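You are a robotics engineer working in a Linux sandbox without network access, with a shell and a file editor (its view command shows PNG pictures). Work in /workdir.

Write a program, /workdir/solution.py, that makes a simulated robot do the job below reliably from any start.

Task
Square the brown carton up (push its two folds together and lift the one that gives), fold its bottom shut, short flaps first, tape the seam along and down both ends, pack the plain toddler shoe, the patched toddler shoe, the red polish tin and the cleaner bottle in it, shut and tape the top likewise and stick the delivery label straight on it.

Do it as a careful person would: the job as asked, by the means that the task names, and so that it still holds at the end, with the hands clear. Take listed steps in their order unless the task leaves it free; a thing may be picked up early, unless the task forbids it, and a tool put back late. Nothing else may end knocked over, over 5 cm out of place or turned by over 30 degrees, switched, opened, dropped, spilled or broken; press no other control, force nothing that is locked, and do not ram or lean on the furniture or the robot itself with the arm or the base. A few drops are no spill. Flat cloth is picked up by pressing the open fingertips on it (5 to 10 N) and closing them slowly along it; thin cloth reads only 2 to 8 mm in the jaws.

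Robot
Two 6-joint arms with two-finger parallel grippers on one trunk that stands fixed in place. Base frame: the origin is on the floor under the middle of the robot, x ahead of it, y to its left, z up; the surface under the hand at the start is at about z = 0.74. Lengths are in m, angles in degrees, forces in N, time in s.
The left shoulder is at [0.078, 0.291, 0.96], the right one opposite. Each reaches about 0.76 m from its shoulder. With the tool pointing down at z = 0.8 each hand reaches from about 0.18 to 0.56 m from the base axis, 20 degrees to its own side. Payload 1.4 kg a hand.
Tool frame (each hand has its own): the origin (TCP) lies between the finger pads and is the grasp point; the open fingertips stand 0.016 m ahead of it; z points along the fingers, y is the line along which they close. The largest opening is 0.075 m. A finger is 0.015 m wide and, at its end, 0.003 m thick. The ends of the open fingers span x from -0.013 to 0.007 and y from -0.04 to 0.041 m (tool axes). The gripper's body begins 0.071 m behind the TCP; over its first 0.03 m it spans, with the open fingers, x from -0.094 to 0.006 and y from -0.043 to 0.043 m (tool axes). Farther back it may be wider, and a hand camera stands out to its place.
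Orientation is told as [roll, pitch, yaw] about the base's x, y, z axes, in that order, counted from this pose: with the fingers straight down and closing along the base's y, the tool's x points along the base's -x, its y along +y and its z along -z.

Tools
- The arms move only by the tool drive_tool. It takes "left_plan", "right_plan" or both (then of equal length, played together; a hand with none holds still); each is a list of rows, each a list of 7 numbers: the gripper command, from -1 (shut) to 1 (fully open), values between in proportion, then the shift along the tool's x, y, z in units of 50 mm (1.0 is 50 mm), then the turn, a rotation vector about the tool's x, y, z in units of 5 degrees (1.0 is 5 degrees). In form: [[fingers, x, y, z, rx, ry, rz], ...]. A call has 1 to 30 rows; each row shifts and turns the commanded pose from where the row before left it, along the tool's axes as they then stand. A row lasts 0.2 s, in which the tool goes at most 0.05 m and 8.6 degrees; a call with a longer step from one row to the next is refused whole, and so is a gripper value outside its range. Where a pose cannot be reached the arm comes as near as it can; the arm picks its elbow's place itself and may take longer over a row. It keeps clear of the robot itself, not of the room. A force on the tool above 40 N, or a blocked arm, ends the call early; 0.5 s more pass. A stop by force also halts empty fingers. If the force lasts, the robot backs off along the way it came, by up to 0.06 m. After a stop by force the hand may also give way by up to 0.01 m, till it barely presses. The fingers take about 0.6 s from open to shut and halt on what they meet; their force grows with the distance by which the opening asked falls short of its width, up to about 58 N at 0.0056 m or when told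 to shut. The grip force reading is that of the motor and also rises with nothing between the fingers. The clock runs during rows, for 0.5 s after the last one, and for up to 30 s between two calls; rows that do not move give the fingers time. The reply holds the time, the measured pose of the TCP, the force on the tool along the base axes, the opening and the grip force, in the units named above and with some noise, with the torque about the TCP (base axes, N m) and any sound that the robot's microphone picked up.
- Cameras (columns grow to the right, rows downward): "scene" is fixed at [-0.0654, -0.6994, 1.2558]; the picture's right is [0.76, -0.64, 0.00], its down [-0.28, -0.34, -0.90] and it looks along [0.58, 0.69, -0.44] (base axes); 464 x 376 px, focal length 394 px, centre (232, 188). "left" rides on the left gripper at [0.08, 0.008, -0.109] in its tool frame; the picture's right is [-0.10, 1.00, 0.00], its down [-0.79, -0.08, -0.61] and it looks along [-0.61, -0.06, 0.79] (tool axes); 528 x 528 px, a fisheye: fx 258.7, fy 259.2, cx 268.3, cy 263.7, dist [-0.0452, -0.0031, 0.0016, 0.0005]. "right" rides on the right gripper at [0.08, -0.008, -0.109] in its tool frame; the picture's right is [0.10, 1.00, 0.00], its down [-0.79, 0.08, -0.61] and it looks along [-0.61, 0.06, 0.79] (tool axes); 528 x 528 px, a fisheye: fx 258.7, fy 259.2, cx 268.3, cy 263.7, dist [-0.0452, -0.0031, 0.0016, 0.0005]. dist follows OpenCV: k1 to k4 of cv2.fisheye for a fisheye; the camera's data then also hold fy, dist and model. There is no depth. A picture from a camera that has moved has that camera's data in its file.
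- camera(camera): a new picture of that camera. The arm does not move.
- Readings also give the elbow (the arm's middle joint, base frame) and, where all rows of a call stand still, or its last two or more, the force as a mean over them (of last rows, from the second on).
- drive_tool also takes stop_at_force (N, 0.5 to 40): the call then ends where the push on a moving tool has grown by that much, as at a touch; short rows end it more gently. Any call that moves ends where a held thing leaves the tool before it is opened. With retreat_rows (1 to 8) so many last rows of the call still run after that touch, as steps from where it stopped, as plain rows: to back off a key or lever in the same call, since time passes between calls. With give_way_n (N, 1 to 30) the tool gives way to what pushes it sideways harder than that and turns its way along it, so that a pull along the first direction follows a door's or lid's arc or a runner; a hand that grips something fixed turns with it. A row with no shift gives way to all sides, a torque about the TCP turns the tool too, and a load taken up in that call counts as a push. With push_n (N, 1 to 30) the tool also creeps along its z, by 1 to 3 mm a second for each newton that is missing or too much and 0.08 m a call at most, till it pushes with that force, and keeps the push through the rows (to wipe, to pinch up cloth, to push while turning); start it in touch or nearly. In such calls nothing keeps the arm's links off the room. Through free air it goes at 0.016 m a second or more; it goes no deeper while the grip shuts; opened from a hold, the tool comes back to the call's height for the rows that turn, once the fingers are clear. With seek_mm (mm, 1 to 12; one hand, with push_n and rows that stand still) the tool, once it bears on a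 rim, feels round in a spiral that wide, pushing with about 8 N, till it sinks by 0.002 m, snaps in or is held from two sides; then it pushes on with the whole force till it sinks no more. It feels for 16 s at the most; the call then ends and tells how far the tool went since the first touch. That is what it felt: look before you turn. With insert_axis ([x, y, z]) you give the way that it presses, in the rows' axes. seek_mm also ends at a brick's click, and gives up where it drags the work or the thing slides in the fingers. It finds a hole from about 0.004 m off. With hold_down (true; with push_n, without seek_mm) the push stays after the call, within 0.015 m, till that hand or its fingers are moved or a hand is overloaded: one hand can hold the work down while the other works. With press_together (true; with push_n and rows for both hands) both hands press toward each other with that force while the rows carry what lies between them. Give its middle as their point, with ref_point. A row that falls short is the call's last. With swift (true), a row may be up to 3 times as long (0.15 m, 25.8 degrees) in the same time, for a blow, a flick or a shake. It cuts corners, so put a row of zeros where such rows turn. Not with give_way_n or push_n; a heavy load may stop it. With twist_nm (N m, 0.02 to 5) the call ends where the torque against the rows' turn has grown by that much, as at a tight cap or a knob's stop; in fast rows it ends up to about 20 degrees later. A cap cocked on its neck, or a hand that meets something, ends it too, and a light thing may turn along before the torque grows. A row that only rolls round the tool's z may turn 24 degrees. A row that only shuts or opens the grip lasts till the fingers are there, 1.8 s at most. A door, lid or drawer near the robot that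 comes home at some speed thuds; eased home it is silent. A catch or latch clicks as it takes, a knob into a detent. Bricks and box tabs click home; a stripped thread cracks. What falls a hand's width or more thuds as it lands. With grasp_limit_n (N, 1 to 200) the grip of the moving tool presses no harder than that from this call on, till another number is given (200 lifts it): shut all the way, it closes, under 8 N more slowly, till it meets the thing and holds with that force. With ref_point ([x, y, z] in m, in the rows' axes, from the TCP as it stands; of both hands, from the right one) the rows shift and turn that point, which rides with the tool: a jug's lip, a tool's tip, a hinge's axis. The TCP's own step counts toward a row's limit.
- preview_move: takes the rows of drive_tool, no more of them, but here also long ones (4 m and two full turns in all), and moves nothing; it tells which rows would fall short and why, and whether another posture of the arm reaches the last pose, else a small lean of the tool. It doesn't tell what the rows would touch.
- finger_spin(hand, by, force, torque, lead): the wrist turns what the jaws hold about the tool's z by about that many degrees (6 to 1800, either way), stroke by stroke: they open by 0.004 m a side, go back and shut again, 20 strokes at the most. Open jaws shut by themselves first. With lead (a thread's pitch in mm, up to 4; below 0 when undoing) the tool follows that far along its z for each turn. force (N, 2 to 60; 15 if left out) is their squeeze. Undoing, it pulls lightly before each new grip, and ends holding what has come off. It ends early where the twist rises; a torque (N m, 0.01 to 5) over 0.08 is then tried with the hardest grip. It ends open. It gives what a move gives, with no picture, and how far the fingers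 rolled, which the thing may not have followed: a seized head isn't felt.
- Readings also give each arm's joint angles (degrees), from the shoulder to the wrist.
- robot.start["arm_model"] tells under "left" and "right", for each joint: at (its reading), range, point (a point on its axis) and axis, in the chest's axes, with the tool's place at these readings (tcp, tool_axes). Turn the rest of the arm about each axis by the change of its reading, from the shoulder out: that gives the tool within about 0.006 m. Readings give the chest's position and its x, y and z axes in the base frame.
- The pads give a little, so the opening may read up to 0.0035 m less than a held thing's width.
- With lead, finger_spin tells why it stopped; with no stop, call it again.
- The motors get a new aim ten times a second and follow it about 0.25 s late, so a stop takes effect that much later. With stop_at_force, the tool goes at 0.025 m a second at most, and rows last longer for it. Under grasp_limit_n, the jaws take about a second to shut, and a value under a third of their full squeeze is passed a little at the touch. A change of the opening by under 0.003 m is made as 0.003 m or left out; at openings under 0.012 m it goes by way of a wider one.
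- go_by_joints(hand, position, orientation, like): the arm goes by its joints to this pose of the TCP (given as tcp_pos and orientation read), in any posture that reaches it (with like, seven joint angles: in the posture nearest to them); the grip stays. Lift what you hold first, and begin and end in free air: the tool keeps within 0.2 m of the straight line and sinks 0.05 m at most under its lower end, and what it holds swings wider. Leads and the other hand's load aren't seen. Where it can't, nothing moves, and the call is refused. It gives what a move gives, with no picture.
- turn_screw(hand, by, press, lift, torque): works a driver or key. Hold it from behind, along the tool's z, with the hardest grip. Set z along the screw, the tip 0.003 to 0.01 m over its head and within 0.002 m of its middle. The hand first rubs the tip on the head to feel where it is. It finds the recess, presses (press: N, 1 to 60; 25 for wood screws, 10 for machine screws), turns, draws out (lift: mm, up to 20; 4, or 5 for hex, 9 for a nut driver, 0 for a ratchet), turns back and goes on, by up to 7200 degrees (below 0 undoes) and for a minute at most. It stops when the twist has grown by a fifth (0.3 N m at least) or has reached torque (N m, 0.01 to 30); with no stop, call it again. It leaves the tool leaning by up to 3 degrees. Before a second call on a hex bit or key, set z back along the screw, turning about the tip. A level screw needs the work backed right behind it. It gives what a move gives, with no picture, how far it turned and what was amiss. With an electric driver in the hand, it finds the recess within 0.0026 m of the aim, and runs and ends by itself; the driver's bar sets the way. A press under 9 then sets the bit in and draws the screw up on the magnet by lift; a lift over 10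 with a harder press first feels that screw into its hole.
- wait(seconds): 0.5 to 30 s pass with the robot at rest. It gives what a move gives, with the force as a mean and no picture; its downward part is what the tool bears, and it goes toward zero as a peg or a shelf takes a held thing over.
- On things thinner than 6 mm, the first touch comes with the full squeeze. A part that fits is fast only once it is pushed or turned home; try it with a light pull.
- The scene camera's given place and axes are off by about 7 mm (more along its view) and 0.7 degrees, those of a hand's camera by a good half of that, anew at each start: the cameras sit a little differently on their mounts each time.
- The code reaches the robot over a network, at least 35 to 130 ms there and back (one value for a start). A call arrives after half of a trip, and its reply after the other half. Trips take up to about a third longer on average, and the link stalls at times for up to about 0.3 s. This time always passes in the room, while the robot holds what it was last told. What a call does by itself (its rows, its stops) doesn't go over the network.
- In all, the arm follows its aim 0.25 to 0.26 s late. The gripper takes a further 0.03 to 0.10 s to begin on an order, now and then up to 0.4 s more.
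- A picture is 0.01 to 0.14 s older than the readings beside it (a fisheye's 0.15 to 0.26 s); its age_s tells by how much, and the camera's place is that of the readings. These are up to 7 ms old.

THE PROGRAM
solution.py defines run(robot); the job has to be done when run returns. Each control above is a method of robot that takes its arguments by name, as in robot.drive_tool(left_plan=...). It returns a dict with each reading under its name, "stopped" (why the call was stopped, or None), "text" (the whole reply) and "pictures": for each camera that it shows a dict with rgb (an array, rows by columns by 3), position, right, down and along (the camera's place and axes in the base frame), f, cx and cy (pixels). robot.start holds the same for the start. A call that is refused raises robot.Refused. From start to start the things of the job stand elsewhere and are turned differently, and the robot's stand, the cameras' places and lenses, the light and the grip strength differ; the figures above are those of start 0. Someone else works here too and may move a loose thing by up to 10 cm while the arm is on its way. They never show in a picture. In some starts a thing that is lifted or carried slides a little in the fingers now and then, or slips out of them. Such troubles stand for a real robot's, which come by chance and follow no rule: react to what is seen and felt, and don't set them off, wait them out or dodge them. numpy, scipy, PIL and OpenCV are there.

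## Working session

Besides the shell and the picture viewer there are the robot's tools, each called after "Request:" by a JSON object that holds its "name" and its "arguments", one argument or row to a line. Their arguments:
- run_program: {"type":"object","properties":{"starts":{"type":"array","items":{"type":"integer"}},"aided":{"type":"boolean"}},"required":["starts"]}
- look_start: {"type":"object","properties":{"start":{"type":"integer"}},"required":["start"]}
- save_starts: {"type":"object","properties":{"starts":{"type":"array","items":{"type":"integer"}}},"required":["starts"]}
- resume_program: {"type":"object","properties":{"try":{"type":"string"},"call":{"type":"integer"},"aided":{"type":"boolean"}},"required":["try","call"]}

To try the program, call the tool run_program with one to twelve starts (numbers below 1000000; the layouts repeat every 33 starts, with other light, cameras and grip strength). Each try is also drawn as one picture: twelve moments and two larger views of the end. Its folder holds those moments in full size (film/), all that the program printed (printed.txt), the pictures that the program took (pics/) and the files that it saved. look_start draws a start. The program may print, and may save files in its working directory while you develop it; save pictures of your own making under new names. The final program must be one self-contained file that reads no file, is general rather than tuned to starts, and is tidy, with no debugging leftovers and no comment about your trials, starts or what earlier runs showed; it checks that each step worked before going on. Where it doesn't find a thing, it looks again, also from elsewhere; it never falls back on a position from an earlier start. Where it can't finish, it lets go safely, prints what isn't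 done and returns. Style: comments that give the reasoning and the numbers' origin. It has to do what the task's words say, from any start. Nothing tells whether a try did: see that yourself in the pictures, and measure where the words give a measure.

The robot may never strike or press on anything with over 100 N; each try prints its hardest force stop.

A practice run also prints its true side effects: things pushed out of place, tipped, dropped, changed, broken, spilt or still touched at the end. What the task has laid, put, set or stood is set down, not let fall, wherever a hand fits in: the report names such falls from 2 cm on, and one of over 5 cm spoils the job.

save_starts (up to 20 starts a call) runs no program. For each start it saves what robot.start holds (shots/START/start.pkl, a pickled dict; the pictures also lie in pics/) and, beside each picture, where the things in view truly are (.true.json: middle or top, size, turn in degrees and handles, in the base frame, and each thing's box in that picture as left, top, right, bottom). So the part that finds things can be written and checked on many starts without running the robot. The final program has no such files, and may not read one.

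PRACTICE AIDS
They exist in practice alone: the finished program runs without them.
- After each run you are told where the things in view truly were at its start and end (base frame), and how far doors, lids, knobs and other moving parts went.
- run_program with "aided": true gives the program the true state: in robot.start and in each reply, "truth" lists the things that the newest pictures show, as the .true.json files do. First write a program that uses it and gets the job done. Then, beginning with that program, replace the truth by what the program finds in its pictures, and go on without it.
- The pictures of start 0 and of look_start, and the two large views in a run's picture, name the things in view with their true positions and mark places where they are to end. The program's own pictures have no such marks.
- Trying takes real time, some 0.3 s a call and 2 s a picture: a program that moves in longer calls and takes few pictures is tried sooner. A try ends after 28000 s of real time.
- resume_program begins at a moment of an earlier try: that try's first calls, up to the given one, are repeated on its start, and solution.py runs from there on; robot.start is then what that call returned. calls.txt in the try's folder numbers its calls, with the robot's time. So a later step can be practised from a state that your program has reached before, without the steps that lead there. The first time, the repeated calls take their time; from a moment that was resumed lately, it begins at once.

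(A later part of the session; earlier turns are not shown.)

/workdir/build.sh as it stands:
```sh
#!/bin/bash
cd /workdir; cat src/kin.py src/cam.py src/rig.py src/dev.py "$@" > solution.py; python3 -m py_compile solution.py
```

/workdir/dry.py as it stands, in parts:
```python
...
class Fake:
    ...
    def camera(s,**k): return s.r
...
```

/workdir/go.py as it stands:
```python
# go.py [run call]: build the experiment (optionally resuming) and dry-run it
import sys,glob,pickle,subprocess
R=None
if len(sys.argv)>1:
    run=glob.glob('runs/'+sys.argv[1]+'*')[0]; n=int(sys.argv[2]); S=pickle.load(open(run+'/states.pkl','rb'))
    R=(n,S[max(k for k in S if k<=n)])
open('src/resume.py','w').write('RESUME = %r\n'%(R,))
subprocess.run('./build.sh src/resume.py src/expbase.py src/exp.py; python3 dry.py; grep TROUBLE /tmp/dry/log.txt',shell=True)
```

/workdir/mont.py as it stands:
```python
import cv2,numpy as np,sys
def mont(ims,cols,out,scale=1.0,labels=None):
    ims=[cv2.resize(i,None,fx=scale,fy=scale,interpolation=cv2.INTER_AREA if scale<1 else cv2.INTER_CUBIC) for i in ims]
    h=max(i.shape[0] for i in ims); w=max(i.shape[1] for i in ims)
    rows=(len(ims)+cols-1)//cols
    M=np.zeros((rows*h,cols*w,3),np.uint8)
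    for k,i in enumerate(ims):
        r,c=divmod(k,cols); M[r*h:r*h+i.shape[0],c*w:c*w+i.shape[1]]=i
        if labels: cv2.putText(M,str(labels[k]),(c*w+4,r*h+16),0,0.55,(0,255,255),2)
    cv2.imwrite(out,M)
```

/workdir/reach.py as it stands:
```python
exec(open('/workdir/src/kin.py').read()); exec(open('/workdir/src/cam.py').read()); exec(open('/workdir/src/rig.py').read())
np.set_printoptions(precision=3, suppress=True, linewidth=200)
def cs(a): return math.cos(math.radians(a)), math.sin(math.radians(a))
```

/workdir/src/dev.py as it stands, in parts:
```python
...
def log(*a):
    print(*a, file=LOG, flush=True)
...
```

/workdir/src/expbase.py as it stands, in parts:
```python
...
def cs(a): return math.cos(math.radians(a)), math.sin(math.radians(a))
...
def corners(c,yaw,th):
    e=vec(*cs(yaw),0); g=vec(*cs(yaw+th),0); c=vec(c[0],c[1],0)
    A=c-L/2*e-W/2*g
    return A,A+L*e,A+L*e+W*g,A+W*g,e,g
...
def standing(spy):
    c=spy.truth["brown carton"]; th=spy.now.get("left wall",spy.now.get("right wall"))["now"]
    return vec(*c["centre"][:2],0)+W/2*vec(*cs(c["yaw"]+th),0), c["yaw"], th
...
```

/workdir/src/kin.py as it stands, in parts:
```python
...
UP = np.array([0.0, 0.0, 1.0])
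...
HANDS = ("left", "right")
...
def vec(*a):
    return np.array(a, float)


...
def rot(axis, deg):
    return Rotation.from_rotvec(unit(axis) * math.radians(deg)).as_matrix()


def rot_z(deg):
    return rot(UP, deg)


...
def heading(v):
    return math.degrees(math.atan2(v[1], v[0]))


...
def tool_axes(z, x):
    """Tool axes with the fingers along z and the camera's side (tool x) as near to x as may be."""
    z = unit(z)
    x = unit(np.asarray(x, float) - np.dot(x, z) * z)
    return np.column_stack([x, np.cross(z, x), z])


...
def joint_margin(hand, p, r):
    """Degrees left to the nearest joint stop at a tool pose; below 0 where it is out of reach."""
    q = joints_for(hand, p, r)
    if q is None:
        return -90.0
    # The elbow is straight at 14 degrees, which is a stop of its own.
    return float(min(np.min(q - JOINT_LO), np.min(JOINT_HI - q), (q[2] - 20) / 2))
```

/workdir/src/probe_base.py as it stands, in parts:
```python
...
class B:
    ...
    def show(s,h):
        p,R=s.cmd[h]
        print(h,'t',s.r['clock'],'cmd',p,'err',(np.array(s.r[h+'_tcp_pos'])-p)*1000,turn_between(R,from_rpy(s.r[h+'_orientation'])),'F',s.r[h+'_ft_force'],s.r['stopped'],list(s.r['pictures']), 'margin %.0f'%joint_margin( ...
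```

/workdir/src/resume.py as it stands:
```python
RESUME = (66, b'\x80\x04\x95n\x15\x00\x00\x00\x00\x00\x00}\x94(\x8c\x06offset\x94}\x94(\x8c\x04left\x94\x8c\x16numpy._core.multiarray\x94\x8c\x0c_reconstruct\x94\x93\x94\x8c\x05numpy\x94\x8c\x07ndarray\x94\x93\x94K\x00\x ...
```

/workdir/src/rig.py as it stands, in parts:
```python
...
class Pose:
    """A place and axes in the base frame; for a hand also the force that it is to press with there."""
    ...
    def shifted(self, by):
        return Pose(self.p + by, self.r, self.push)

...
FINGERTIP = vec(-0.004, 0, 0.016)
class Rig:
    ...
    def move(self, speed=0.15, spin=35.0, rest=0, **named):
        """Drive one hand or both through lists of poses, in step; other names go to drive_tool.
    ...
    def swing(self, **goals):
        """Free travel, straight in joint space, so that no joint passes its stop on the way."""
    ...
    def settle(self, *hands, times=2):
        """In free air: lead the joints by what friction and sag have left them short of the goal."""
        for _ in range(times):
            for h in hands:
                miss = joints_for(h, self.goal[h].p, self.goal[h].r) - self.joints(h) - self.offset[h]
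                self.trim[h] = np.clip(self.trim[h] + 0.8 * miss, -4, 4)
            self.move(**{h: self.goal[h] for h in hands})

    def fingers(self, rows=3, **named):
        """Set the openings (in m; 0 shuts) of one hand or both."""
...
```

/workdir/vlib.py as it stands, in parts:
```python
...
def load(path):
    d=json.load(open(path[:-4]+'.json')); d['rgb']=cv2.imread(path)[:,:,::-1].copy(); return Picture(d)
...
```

View /workdir/runs/028_start0/film.png

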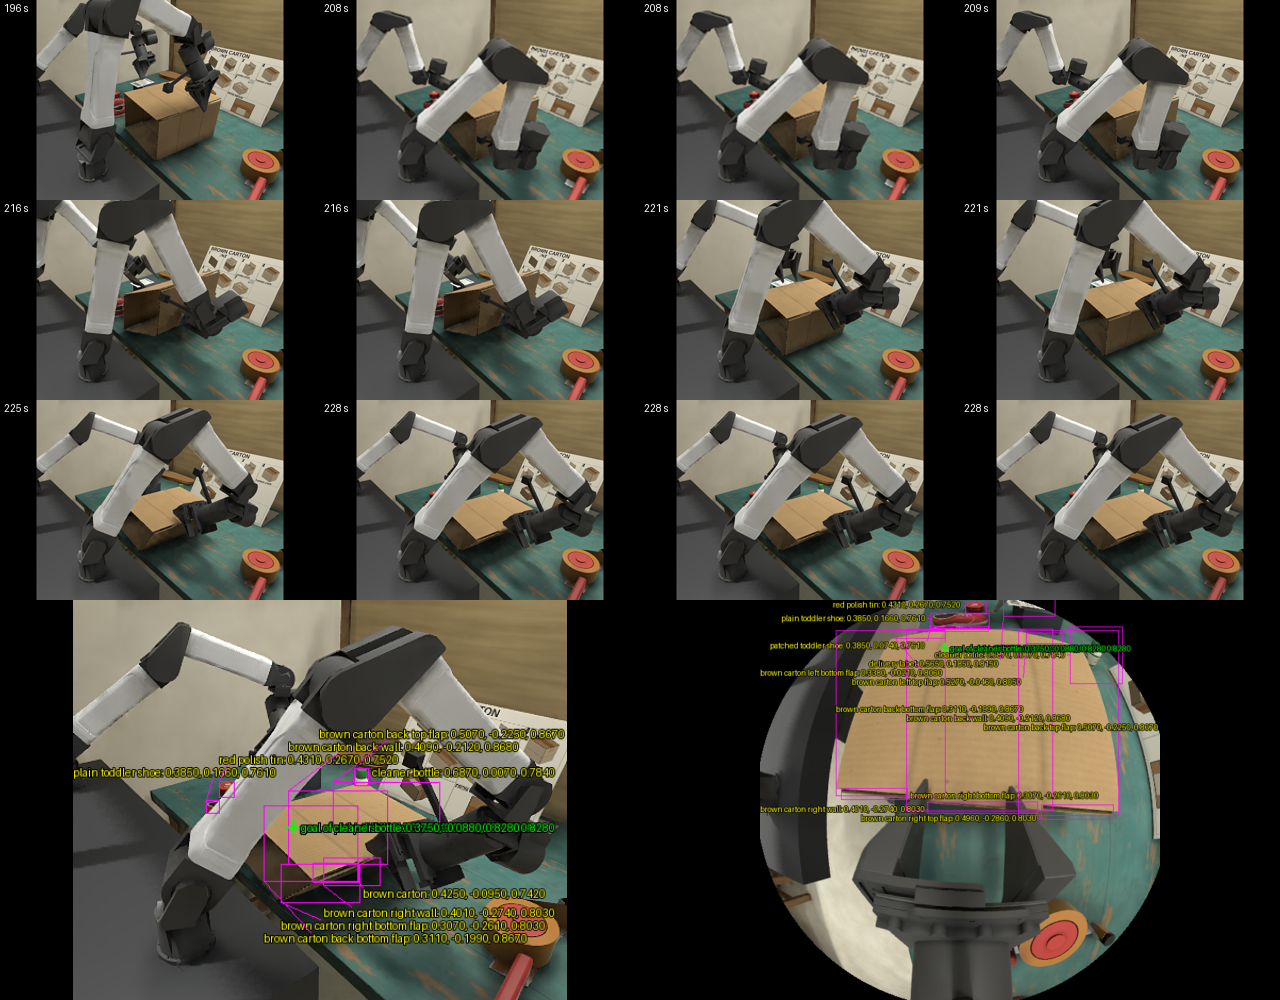

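```bash
cd /workdir
cat >> src/expbase.py <<'E'
def flap_pinch(box, skew, cam, side=0.0, bend=0.0, depth=0.014):
    """box: x = tube axis away from the pinched end, z toward the pinched flap"""
    z = vec(cs(skew)[0], cs(skew)[1], 0); R = tool_axes(z, vec(0,cam,0))
    hinge = Pose((-0.0555, side, 0.087), rot([0,1,0], bend))
    return box @ hinge @ Pose((-0.085+depth, 0, 0), R)
E
cat > t1.py <<'E'
exec(open('reach.py').read()); RESUME=None; exec(open('src/expbase.py').read())
for c0,y0,c1,y1 in (((.43,-.18),-7,(.38,-.16),20),((.43,-.18),15,(.38,-.16),20),((.40,-.2),-15,(.38,-.2),10)):
  print(c0,y0,c1,y1)
  for hand in HANDS:
    out=[]
    for cam in (1,-1):
      for skew in (-30,-15,0,15,30):
        for b0,b1 in ((0,0),(12,0),(12,-10)):
          m=[]
          for s in (0,.25,.5,.75,1):
            a=90*s
            Bx=Pose((*(vec(*c0)*(1-s)+vec(*c1)*s),.74+.1405*cs(a)[1]+.089*cs(a)[0]+.01),rot_z(y0+(y1-y0)*s)@rot([0,1,0],a))
            P=flap_pinch(Bx,skew,cam,0,b0+(b1-b0)*s)
            m.append(round(joint_margin(hand,P.p,P.r)))
          out.append((min(m),cam,skew,b0,b1,m))
    for o in sorted(out)[::-1][:4]: print(' ',hand,o)
E
python3 t1.py
```

```text
(0.43, -0.18) -7 (0.38, -0.16) 20
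  left (-35, -1, -30, 12, -10, [16, -1, -16, -27, -35])
  left (-37, -1, -30, 12, 0, [16, -3, -18, -29, -37])
  left (-37, -1, -30, 0, 0, [6, 4, -15, -28, -37])
  left (-90, 1, 30, 12, 0, [-90, -90, -90, -90, -90])
  right (8, -1, 0, 12, -10, [15, 36, 45, 25, 8])
  right (6, -1, -15, 12, -10, [10, 31, 37, 20, 6])
  right (2, -1, 15, 12, -10, [2, 28, 44, 28, 9])
  right (1, -1, -30, 12, -10, [9, 23, 23, 12, 1])
(0.43, -0.18) 15 (0.38, -0.16) 20
  left (-35, -1, -30, 12, -10, [4, -17, -27, -32, -35])
  left (-37, -1, -30, 12, 0, [4, -19, -30, -34, -37])
  left (-37, -1, -30, 0, 0, [19, -10, -27, -34, -37])
  left (-90, 1, 30, 12, 0, [-90, -90, -90, -90, -90])
  right (2, 1, 30, 12, -10, [2, 33, 44, 23, 7])
  right (1, -1, -30, 12, -10, [11, 30, 37, 17, 1])
  right (-1, -1, -15, 12, -10, [-1, 31, 45, 23, 6])
  right (-7, 1, 15, 12, -10, [-7, 27, 40, 26, 9])
(0.4, -0.2) -15 (0.38, -0.2) 10
  left (-28, -1, -30, 12, -10, [18, 3, -10, -20, -28])
  left (-90, 1, 30, 12, 0, [-90, -90, -90, -90, -90])
  left (-90, 1, 30, 12, -10, [-90, -90, -90, -90, -90])
  left (-90, 1, 30, 0, 0, [-90, -90, -90, -90, -90])
  right (10, -1, 0, 12, -10, [11, 36, 41, 25, 10])
  right (7, -1, 15, 12, -10, [7, 29, 48, 29, 11])
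  right (6, -1, -15, 12, -10, [12, 27, 30, 18, 6])
  right (-5, -1, 30, 12, -10, [-5, 22, 43, 30, 11])
```

```bash
cd /workdir && cat >> src/expbase.py <<'E'
def stand_up(spy, rig, box, c1, yaw1):
    h = "right"; G = lambda b, bend, depth=0.014: flap_pinch(b, -8, -1, 0, bend, depth)
    P0 = flap_pinch(box, -8, -1, 0, 0); P0 = Pose(P0.p, G(box, 15).r)
    rig.fingers(right=0.05)
    rig.swing(right=Pose(P0.at([0,0,-0.045]), P0.r).shifted(0.08*UP)); rig.move(right=Pose(P0.at([0,0,-0.045]), P0.r)); rig.settle(h, times=1)
    rig.move(speed=0.06, right=P0); rig.fingers(right=0)
    rig.load[h] = (1.3, FINGERTIP)
    yaw0 = heading(box.r[:,0]); edge = vec(0.1405, 0, -0.089)
    p0 = box.at(edge); p1 = vec(*c1, 0.74) - rot_z(yaw1)@vec(0.089,0,0)
    def at(a, s, lift):
        R = rot_z(yaw0+(yaw1-yaw0)*s) @ rot([0,1,0], a)
        return Pose(p0+(p1-p0)*s+lift*UP-R@edge, R)
    steps = [(8,0,0,15),(25,0.2,0,15),(42,0.55,0.005,10),(56,0.9,0.015,3),(56,1,0.015,0),(58,1,0,0),(70,1,0,-4),(80,1,0,-9),(90,1,0,-15)]
    for a, s, lift, bend in steps:
        P = G(at(a, s, lift), bend)
        if a >= 70: P = Pose(G(at(a, s, lift), 0).p, P.r)
        if a == 80: rig.fingers(right=0.012); rig.load[h] = (0, FINGERTIP)
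        rig.move(speed=0.08, spin=25, right=P, rest=1)
    rig.fingers(right=0.04); rig.move(speed=0.08, right=Pose(P.at([0,0,-0.05]), P.r))
E
cat > src/exp.py <<'E'
def exp(spy, rig):
    box = Pose((0.432,-0.181,0.829), rot_z(-7))
    rig.move(right=rig.goal["right"].shifted(vec(0,-0.03,0.03)))
    stand_up(spy, rig, box, (0.37,-0.17), 15)
    spy.camera(camera="scene"); spy.camera(camera="right")
E
python3 go.py 026 59
```

```text
dry ok 19
```

Request:
{"name": "resume_program", "arguments": {
  "try": "runs/026_start0",
  "call": 59,
  "aided": true
}}

```text
start 0: the program ran to its end; ended at 224 s after 21 calls; force stops 0; side effects: none; picture: runs/029_start0/film.png
truly, at the start (base frame, m): plain toddler shoe middle [0.385, 0.166, 0.761], turned -88.0 degrees; brown carton inside top [0.426, -0.129, 0.828], turned -95.0 degrees; patched toddler shoe middle [0.385, 0.074, 0.761], turned -91.0 degrees; red polish tin middle [0.431, 0.267, 0.752], turned 167.0 degrees; cleaner bottle middle [0.687, 0.007, 0.784], turned 69.0 degrees; delivery label middle [0.565, 0.185, 0.815], turned -90.0 degrees; brown carton left bottom flap middle [0.384, -0.089, 0.749], turned to 0.0 degrees (shut 90.0, open 0.0); brown carton front bottom flap middle [0.377, -0.124, 0.742], turned to 0.0 degrees (shut 90.0, open 0.0); brown carton left wall middle [0.479, -0.098, 0.749], turned to 2.0 degrees (shut 90.0, open 0.0); brown carton back bottom flap middle [0.361, -0.293, 0.752], turned to 0.0 degrees (shut 90.0, open 0.0); brown carton right bottom flap middle [0.362, -0.328, 0.745], turned to -0.0 degrees (shut 90.0, open 0.0); label feeder middle [0.591, 0.185, 0.777], turned -90.0 degrees; brown carton back wall middle [0.459, -0.302, 0.752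], turned to 178.0 degrees (shut 90.0, open 0.0); brown carton left top flap middle [0.573, -0.107, 0.749], turned to 0.0 degrees (shut 90.0, open 0.0); brown carton right wall middle [0.456, -0.337, 0.745], turned to 2.0 degrees (shut 90.0, open 0.0); brown carton front top flap middle [0.574, -0.142, 0.742], turned to 0.0 degrees (shut 90.0, open 0.0)
truly, at the end (base frame, m): brown carton middle [0.318, -0.172, 0.881], turned -75.0 degrees; plain toddler shoe middle [0.385, 0.166, 0.761], turned -88.0 degrees; brown carton inside top [0.402, -0.149, 0.931], turned -75.0 degrees; patched toddler shoe middle [0.385, 0.074, 0.761], turned -91.0 degrees; red polish tin middle [0.431, 0.267, 0.752], turned 167.0 degrees; cleaner bottle middle [0.687, 0.007, 0.784], turned 69.0 degrees; delivery label middle [0.565, 0.185, 0.815], turned -90.0 degrees; brown carton back bottom flap middle [0.49, -0.149, 0.98], turned to 1.3 degrees (shut 90.0, open 0.0); brown carton left wall middle [0.373, -0.043, 0.881], turned to 82.0 degrees (shut 90.0, open 0.0); brown carton left bottom flap middle [0.373, -0.043, 0.976], turned to 0.0 degrees (shut 90.0, open 0.0); brown carton front bottom flap middle [0.319, -0.172, 0.98], turned to 0.6 degrees (shut 90.0, open 0.0); brown carton right bottom flap middle [0.436, -0.278, 0.976], turned to 0.0 degrees (shut 90.0, open 0.0); brown carton back wall middle [0.49, -0.149, 0.881], turned to 98.0 degrees (shut 90.0, open 0.0); brown carton left top flap middle [0.373, -0.044, 0.787], turned to 1.3 degrees (shut 90.0, open 0.0); brown carton right wall middle [0.436, -0.278, 0.881], turned to 82.0 degrees (shut 90.0, open 0.0); label feeder middle [0.591, 0.185, 0.777], turned -90.0 degrees
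truly, parts that move: brown carton left bottom flap turns from 90 (shut) to 0 (open) degrees: 0 at the start, 0 to 0 on the way, 0 at the end; brown carton front bottom flap turns from 90 (shut) to 0 (open) degrees: 0 at the start, 0 to 0.6 on the way, 0.6 at the end; brown carton left wall turns from 90 (shut) to 0 (open) degrees: 2 at the start, 2 to 85.3 on the way, 82 at the end; brown carton back bottom flap turns from 90 (shut) to 0 (open) degrees: 0 at the start, -10.1 to 1.3 on the way, 1.3 at the end; brown carton right bottom flap turns from 90 (shut) to 0 (open) degrees: -0 at the start, -0 to -0 on the way, 0 at the end; brown carton back wall turns from 90 (shut) to 0 (open) degrees: 178 at the start, 94.7 to 178 on the way, 98 at the end; brown carton left top flap turns from 90 (shut) to 0 (open) degrees: 0 at the start, 0 to 1.3 on the way, 1.3 at the end; brown carton right wall turns from 90 (shut) to 0 (open) degrees: 2 at the start, 2 to 85.3 on the way, 82 at the end
```

```bash
cd /workdir && cat > last.sh <<'E'
#!/bin/bash
cd /workdir; d=$(ls -td runs/* | head -1); echo $d; sed 's/stops so far.*hardest at//; s/ riw=[0-9.]*//; s/ [a-z]*f=-\?[12]\.[0-9]//g; s/, /,/g' $d/log.txt | cut -c1-${W:-200} | ${F:-cat}; [ -n "$1" ] && python3 show.py - "$@"
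E
./last.sh 2 1 "" 3:; cat show.py
```

```text
runs/029_start0
#60 t197 R[0.413,-0.381,0.97] F[2,1,-1] o0 e[0,-2,-1]  lew=85.3 C[0.433,-0.174,0.742] y-97 t0
#61 t199 R[0.413,-0.381,0.971] F[0,-1,-1] o50 e[-1,-2,0]  lew=85.3 C[0.433,-0.174,0.742] y-97 t0
#62 t202 R[0.265,-0.153,1.002] F[-2,4,0] o50 e[1,-4,-1]  lew=85.3 C[0.433,-0.174,0.742] y-97 t0
#63 t203 R[0.264,-0.152,0.921] F[0,0,2] o50 e[0,-3,-1]  lew=85.3 C[0.433,-0.174,0.742] y-97 t0
#64 t204 R[0.264,-0.15,0.922] F[2,-3,0] o50 e[-1,-3,-1]  lew=85.3 C[0.433,-0.174,0.742] y-97 t0
#65 t205 R[0.307,-0.158,0.916] F[-1,0,2] o50 e[-2,-2,2]  lew=85.3 C[0.433,-0.174,0.742] y-97 t0
#66 t207 R[0.308,-0.161,0.922] F[0,-1,4] o3 e[-2,-4,8]  babf=-10.1 lew=83 C[0.432,-0.173,0.742] y-98 t0
#67 t208 R[0.34,-0.165,0.974] F[0,0,-1] o3 e[-2,-4,2]  babf=-7.3 lew=83 C[0.42,-0.169,0.77] y-97 t13
#68 t210 R[0.362,-0.185,1.032] F[0,0,-2] o3 e[0,-3,1]  babf=-4.7 lew=82.9 C[0.367,-0.179,0.816] y-92 t34
#69 t211 R[0.345,-0.195,1.066] F[-2,-1,-4] o3 e[-2,-1,-1]  lew=82.9 C[0.294,-0.193,0.858] y-85 t49
#70 t213 R[0.316,-0.188,1.079] F[0,0,-4] o3 e[-1,-1,-1]  lew=82.9 C[0.239,-0.201,0.881] y-77 t57
#71 t214 R[0.281,-0.188,1.076] F[1,1,0] o3 e[-4,-2,-3]  lew=82.9 C[0.215,-0.203,0.874] y-74 t54
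#72 t215 R[0.292,-0.186,1.063] F[-1,0,0] o3 e[-3,-3,-1]  lew=82.9 C[0.22,-0.202,0.863] y-75 t56
#73 t217 R[0.36,-0.168,1.053] F[-1,1,0] o3 e[-1,-2,-1]  lew=82.3 C[0.258,-0.188,0.868] y-75 t65
#74 t218 R[0.36,-0.168,1.053] F[-2,-1,-2] o13 e[-1,-2,-1]  lew=82.2 C[0.26,-0.188,0.869] y-75 t66
#75 t220 R[0.412,-0.155,1.038] F[-4,-2,-3] o13 e[1,-2,3]  lew=82.1 C[0.282,-0.182,0.877] y-75 t76
#76 t221 R[0.46,-0.141,1.01] F[-3,-3,-1] o13 e[1,-1,2]  lew=82.1 C[0.305,-0.176,0.881] y-75 t85
#77 t223 R[0.46,-0.141,1.009] F[-1,0,0] o40 e[1,-1,1]  lew=82.1 C[0.312,-0.174,0.881] y-75 t89
#78 t224 R[0.442,-0.138,1.055] F[-5,-4,-4] o40 e[-1,0,0]  lew=82 C[0.318,-0.172,0.881] y-75 t90
#79 cam scene  lew=82 C[0.318,-0.172,0.881] y-75 t90
#80 cam right  lew=82 C[0.318,-0.172,0.881] y-75 t90
import sys,glob,os
from mont import *
# show.py run [pattern|indices...] 
run=sorted(glob.glob('runs/*'+sys.argv[1]+'*'))[-1] if sys.argv[1]!='-' else max(glob.glob('runs/*'),key=os.path.getmtime)
fs=[f for f in sorted(glob.glob(run+'/pics/*.png')) if not os.path.basename(f).startswith('000')]
a=sys.argv[2:]
cols=int(a[0]) if a else 4; sc=float(a[1]) if len(a)>1 else 0.8
if len(a)>2:
    if a[2] in('scene','left','right'): fs=[f for f in fs if a[2] in f]; a=a[1:]
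    if len(a)>2: fs=eval('fs['+a[2]+']') if ':' in a[2] else [fs[int(i)] for i in a[2].split(',')]
print(run,len(fs))
mont([cv2.imread(f) for f in fs],cols,'v/m1.png',sc,[os.path.basename(f)[:-4] for f in fs])Traceback (most recent call last):
  File "/workdir/show.py", line 10, in <module>
    if len(a)>2: fs=eval('fs['+a[2]+']') if ':' in a[2] else [fs[int(i)] for i in a[2].split(',')]
                                                                 ~~~^^^
ValueError: invalid literal for int() with base 10: ''
```

```bash
cd /workdir
cat >> src/expbase.py <<'E'
def on_flap(hinge, n, R, ang, r, gap=0.0, corner=vec(-0.008,0,0.016)):
    """tip corner on a flap's outer face; n: inward normal of its wall"""
    d = UP*cs(ang)[0]+n*cs(ang)[1]; out = UP*cs(ang)[1]-n*cs(ang)[0]
    return Pose(hinge+r*d+(0.004+gap)*out-R@corner, R)
def flap_axes(n, lean, ahead, cam=-1):
    g = np.cross(UP, n); g *= np.sign(g[0])
    t = -UP*cs(ahead)[0]+g*cs(ahead)[1]
    return tool_axes(t*cs(lean)[0]+n*cs(lean)[1], n*cam)
E
cat > src/exp.py <<'E'
def exp(spy, rig):
    c, yaw, th = standing(spy); A,B,C,D,e,g = corners(c,yaw,th); z = 0.9365*UP
    n = {"left": -np.cross(UP,g), "right": np.cross(UP,g)}
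    H = {"left": A+0.10*g+z, "right": B+0.10*g+z}
    R = {h: flap_axes(n[h], 28, 22) for h in HANDS}
    F = lambda h, a, gap=0: on_flap(H[h], n[h], R[h], a, 0.058, gap)
    rig.fingers(left=0, right=0)
    rig.move(right=rig.goal["right"].shifted(vec(-0.03,-0.15,0.01)), left=rig.goal["left"].shifted(vec(-0.05,0.03,0.06)))
    rig.swing(**{h: F(h, 0, 0.035) for h in HANDS}); rig.settle(*HANDS, times=1)
    for part in ((0,15,30), (45,60), (75,90)):
        rig.move(speed=0.05, rest=1, **{h: [F(h, a) for a in part] for h in HANDS})
        spy.camera(camera="scene")
    rig.move(speed=0.05, rest=3, **{h: [F(h, a) for a in (75,60,45,30)] for h in HANDS})
    rig.move(speed=0.05, rest=1, **{h: [F(h, a) for a in (45,60,75,90,105,120)] for h in HANDS})
    rig.move(speed=0.05, rest=3, **{h: [F(h, a) for a in (105,90,75,60,45)] for h in HANDS})
    rig.move(speed=0.05, rest=1, **{h: [F(h, a) for a in (60,75,90,105,120,135)] for h in HANDS})
    spy.camera(camera="scene")
    rig.move(speed=0.05, rest=3, **{h: [F(h, a) for a in (120,105,90,75,60,45)] for h in HANDS})
    spy.camera(camera="scene")
E
python3 go.py 029 80
```

```text
dry ok 12
```

Request:
{"name": "resume_program", "arguments": {
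  "try": "runs/029_start0",
  "call": 80,
  "aided": true
}}

```text
start 0: the program ran to its end; ended at 251 s after 17 calls; force stops 0; side effects: none; picture: runs/030_start0/film.png
truly, at the start (base frame, m): plain toddler shoe middle [0.385, 0.166, 0.761], turned -88.0 degrees; brown carton inside top [0.426, -0.129, 0.828], turned -95.0 degrees; patched toddler shoe middle [0.385, 0.074, 0.761], turned -91.0 degrees; red polish tin middle [0.431, 0.267, 0.752], turned 167.0 degrees; cleaner bottle middle [0.687, 0.007, 0.784], turned 69.0 degrees; delivery label middle [0.565, 0.185, 0.815], turned -90.0 degrees; brown carton left bottom flap middle [0.384, -0.089, 0.749], turned to 0.0 degrees (shut 90.0, open 0.0); brown carton front bottom flap middle [0.377, -0.124, 0.742], turned to 0.0 degrees (shut 90.0, open 0.0); brown carton left wall middle [0.479, -0.098, 0.749], turned to 2.0 degrees (shut 90.0, open 0.0); brown carton back bottom flap middle [0.361, -0.293, 0.752], turned to 0.0 degrees (shut 90.0, open 0.0); brown carton right bottom flap middle [0.362, -0.328, 0.745], turned to -0.0 degrees (shut 90.0, open 0.0); label feeder middle [0.591, 0.185, 0.777], turned -90.0 degrees; brown carton back wall middle [0.459, -0.302, 0.752], turned to 178.0 degrees (shut 90.0, open 0.0); brown carton left top flap middle [0.573, -0.107, 0.749], turned to 0.0 degrees (shut 90.0, open 0.0); brown carton right wall middle [0.456, -0.337, 0.745], turned to 2.0 degrees (shut 90.0, open 0.0); brown carton front top flap middle [0.574, -0.142, 0.742], turned to 0.0 degrees (shut 90.0, open 0.0)
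truly, at the end (base frame, m): brown carton middle [0.364, -0.271, 0.881], turned -61.0 degrees; plain toddler shoe middle [0.385, 0.166, 0.761], turned -88.0 degrees; brown carton inside top [0.44, -0.229, 0.931], turned -61.0 degrees; patched toddler shoe middle [0.385, 0.074, 0.761], turned -91.0 degrees; red polish tin middle [0.431, 0.267, 0.752], turned 167.0 degrees; cleaner bottle middle [0.687, 0.007, 0.784], turned 69.0 degrees; delivery label middle [0.565, 0.185, 0.815], turned -90.0 degrees; brown carton left bottom flap middle [0.387, -0.132, 0.976], turned to 9.5 degrees (shut 90.0, open 0.0); brown carton right bottom flap middle [0.487, -0.312, 0.964], turned to 45.0 degrees (shut 90.0, open 0.0); brown carton back bottom flap middle [0.521, -0.194, 0.98], turned to -1.5 degrees (shut 90.0, open 0.0); brown carton front bottom flap middle [0.363, -0.271, 0.98], turned to -1.4 degrees (shut 90.0, open 0.0); brown carton left wall middle [0.383, -0.126, 0.881], turned to 87.2 degrees (shut 90.0, open 0.0); brown carton back wall middle [0.52, -0.194, 0.881], turned to 92.8 degrees (shut 90.0, open 0.0); brown carton right wall middle [0.5, -0.339, 0.881], turned to 87.2 degrees (shut 90.0, open 0.0); brown carton left top flap middle [0.384, -0.126, 0.787], turned to 1.3 degrees (shut 90.0, open 0.0); brown carton back top flap middle [0.519, -0.195, 0.783], turned to 1.4 degrees (shut 90.0, open 0.0)
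truly, parts that move: brown carton left bottom flap turns from 90 (shut) to 0 (open) degrees: 0 at the start, 0 to 23.4 on the way, 9.5 at the end; brown carton front bottom flap turns from 90 (shut) to 0 (open) degrees: 0 at the start, -1.4 to 0.6 on the way, -1.4 at the end; brown carton left wall turns from 90 (shut) to 0 (open) degrees: 2 at the start, 2 to 88 on the way, 87.2 at the end; brown carton back bottom flap turns from 90 (shut) to 0 (open) degrees: 0 at the start, -10.1 to 1.3 on the way, -1.5 at the end; brown carton right bottom flap turns from 90 (shut) to 0 (open) degrees: -0 at the start, -0 to 75.7 on the way, 45 at the end; brown carton back wall turns from 90 (shut) to 0 (open) degrees: 178 at the start, 92 to 178 on the way, 92.8 at the end; brown carton left top flap turns from 90 (shut) to 0 (open) degrees: 0 at the start, 0 to 1.3 on the way, 1.3 at the end; brown carton right wall turns from 90 (shut) to 0 (open) degrees: 2 at the start, 2 to 88 on the way, 87.2 at the end
```

```bash
cd /workdir && W=230 ./last.sh 3 1 scene 1:
```

```text
runs/030_start0
#81 t226 L[0.462,0.047,0.917] F[0,0,0] o0 e[0,1,-1] R[0.442,-0.138,1.055] F[-4,-3,-3] o0 e[-1,-1,0]  lew=82 C[0.318,-0.172,0.881] y-75 t90
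#82 t227 L[0.413,0.075,0.976] F[6,-1,2] o0 e[1,0,-3] R[0.414,-0.293,1.066] F[4,1,2] o0 e[-2,-3,-2]  lew=82 C[0.318,-0.172,0.881] y-75 t90
#83 t231 L[0.38,0.007,1.007] F[4,-3,3] o0 e[-1,-1,-1] R[0.456,-0.33,1.008] F[3,-1,2] o0 e[-3,-1,-1]  lew=82 C[0.318,-0.172,0.881] y-75 t90
#84 t231 L[0.38,0.008,1.008] F[2,0,0] o0 e[0,0,-2] R[0.46,-0.329,1.01] F[-3,1,-2] o0 e[-1,-2,0]  lew=82 C[0.318,-0.172,0.881] y-75 t90
#85 t234 L[0.39,-0.046,1.004] F[-3,8,0] o0 e[1,10,-1] R[0.457,-0.272,1.005] F[3,-5,2] o0 e[5,-11,0]  lebf=15.8 lew=81.2 ribf=15.8 C[0.321,-0.171,0.881] y-74 t90
#86 cam scene  lebf=15.8 lew=81.2 ribf=15.8 C[0.321,-0.171,0.881] y-74 t90
#87 t235 L[0.39,-0.054,0.98] F[-4,12,1] o0 e[-1,26,-5] R[0.461,-0.254,0.989] F[3,-8,5] o0 e[11,-17,4]  babf=-5.3 lebf=23.1 lew=81.1 ribf=41.8 C[0.319,-0.187,0.881] y-69 t90
#88 cam scene  babf=-5.3 lebf=23.1 lew=81.1 ribf=41.8 C[0.319,-0.187,0.881] y-69 t90
#89 t237 L[0.389,-0.062,0.954] F[-1,9,12] o0 e[-4,27,-3] R[0.468,-0.246,0.966] F[1,-8,6] o0 e[19,-19,9]  lebf=23.4 lew=87.2 ribf=75.7 C[0.338,-0.224,0.881] y-64 t90
#90 cam scene  lebf=23.4 lew=87.2 ribf=75.7 C[0.338,-0.224,0.881] y-64 t90
#91 t239 L[0.391,-0.056,1.004] F[3,-4,2] o0 e[3,0,-1] R[0.456,-0.262,1.007] F[-4,1,-1] o0 e[3,-1,2]  lebf=9.5 lew=88 ribf=47.8 C[0.335,-0.236,0.881] y-64 t90
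#92 t242 L[0.393,-0.082,0.93] F[-1,1,2] o0 e[1,1,2] R[0.449,-0.237,0.927] F[-3,0,0] o0 e[-1,-4,-1]  lebf=12.5 lew=87.5 ribf=45 C[0.362,-0.266,0.881] y-62 t90
#93 t245 L[0.391,-0.069,0.998] F[2,-3,1] o0 e[1,0,1] R[0.45,-0.25,0.996] F[-2,1,-1] o0 e[-1,-2,-1]  lebf=9.5 lew=87.4 ribf=45 C[0.364,-0.269,0.881] y-62 t90
#94 t248 L[0.39,-0.073,0.913] F[2,-4,1] o0 e[-1,3,-1] R[0.449,-0.244,0.914] F[0,1,2] o0 e[-2,-2,0]  lebf=9.5 lew=87.4 ribf=45 C[0.364,-0.269,0.881] y-62 t90
#95 cam scene  lebf=9.5 lew=87.4 ribf=45 C[0.364,-0.269,0.881] y-62 t90
#96 t251 L[0.392,-0.07,0.995] F[0,0,-1] o0 e[2,-1,-2] R[0.45,-0.249,0.997] F[-3,1,-2] o0 e[-1,-2,0]  lebf=9.5 lew=87.2 ribf=45 C[0.364,-0.271,0.881] y-61 t90
#97 cam scene  lebf=9.5 lew=87.2 ribf=45 C[0.364,-0.271,0.881] y-61 t90
runs/030_start0 4
```

View /workdir/v/m1.png

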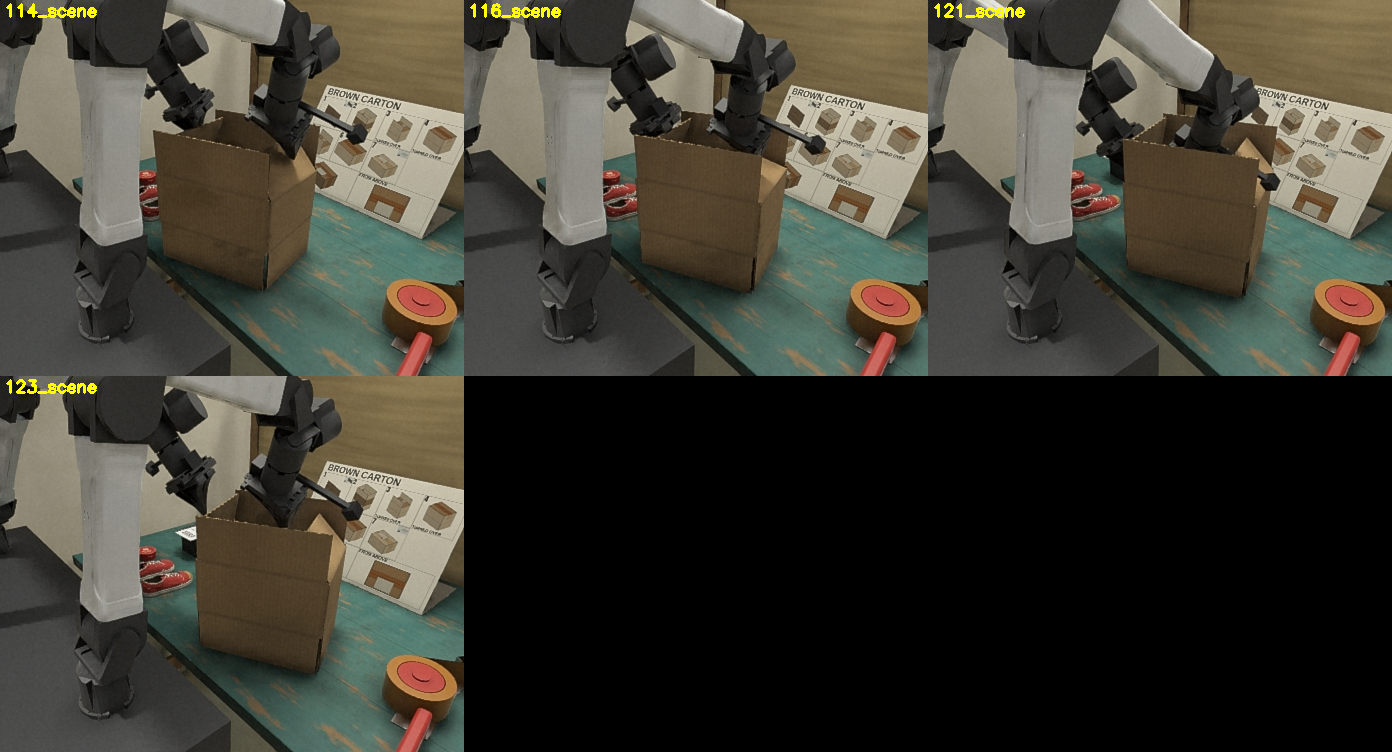

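```bash
cd /workdir; ls; wc -l src/*.py; ls runs | tail -20
```

```text
__pycache__
ba0.py
ba1.py
ba2.py
build.sh
dry.py
dumptrue.py
fitk.py
go.py
last.sh
mont.py
pics
reach.py
runs
shape.py
shots
show.py
solution.py
src
start0
t1.py
t2.py
t3.py
v
vlib.py
   37 src/cam.py
   61 src/dev.py
   19 src/exp.py
  104 src/expbase.py
  119 src/kin.py
   41 src/probe1.py
   28 src/probe2.py
   23 src/probe3.py
   21 src/probe_base.py
    1 src/resume.py
  177 src/rig.py
  631 total
011_start0
012_start0
013_start0
014_start0
015_start0
016_start0
017_start0
018_start0
019_start0
020_start0
021_start0
022_start0
023_start0
024_start0
025_start0
026_start0
027_start0
028_start0
029_start0
030_start0
```

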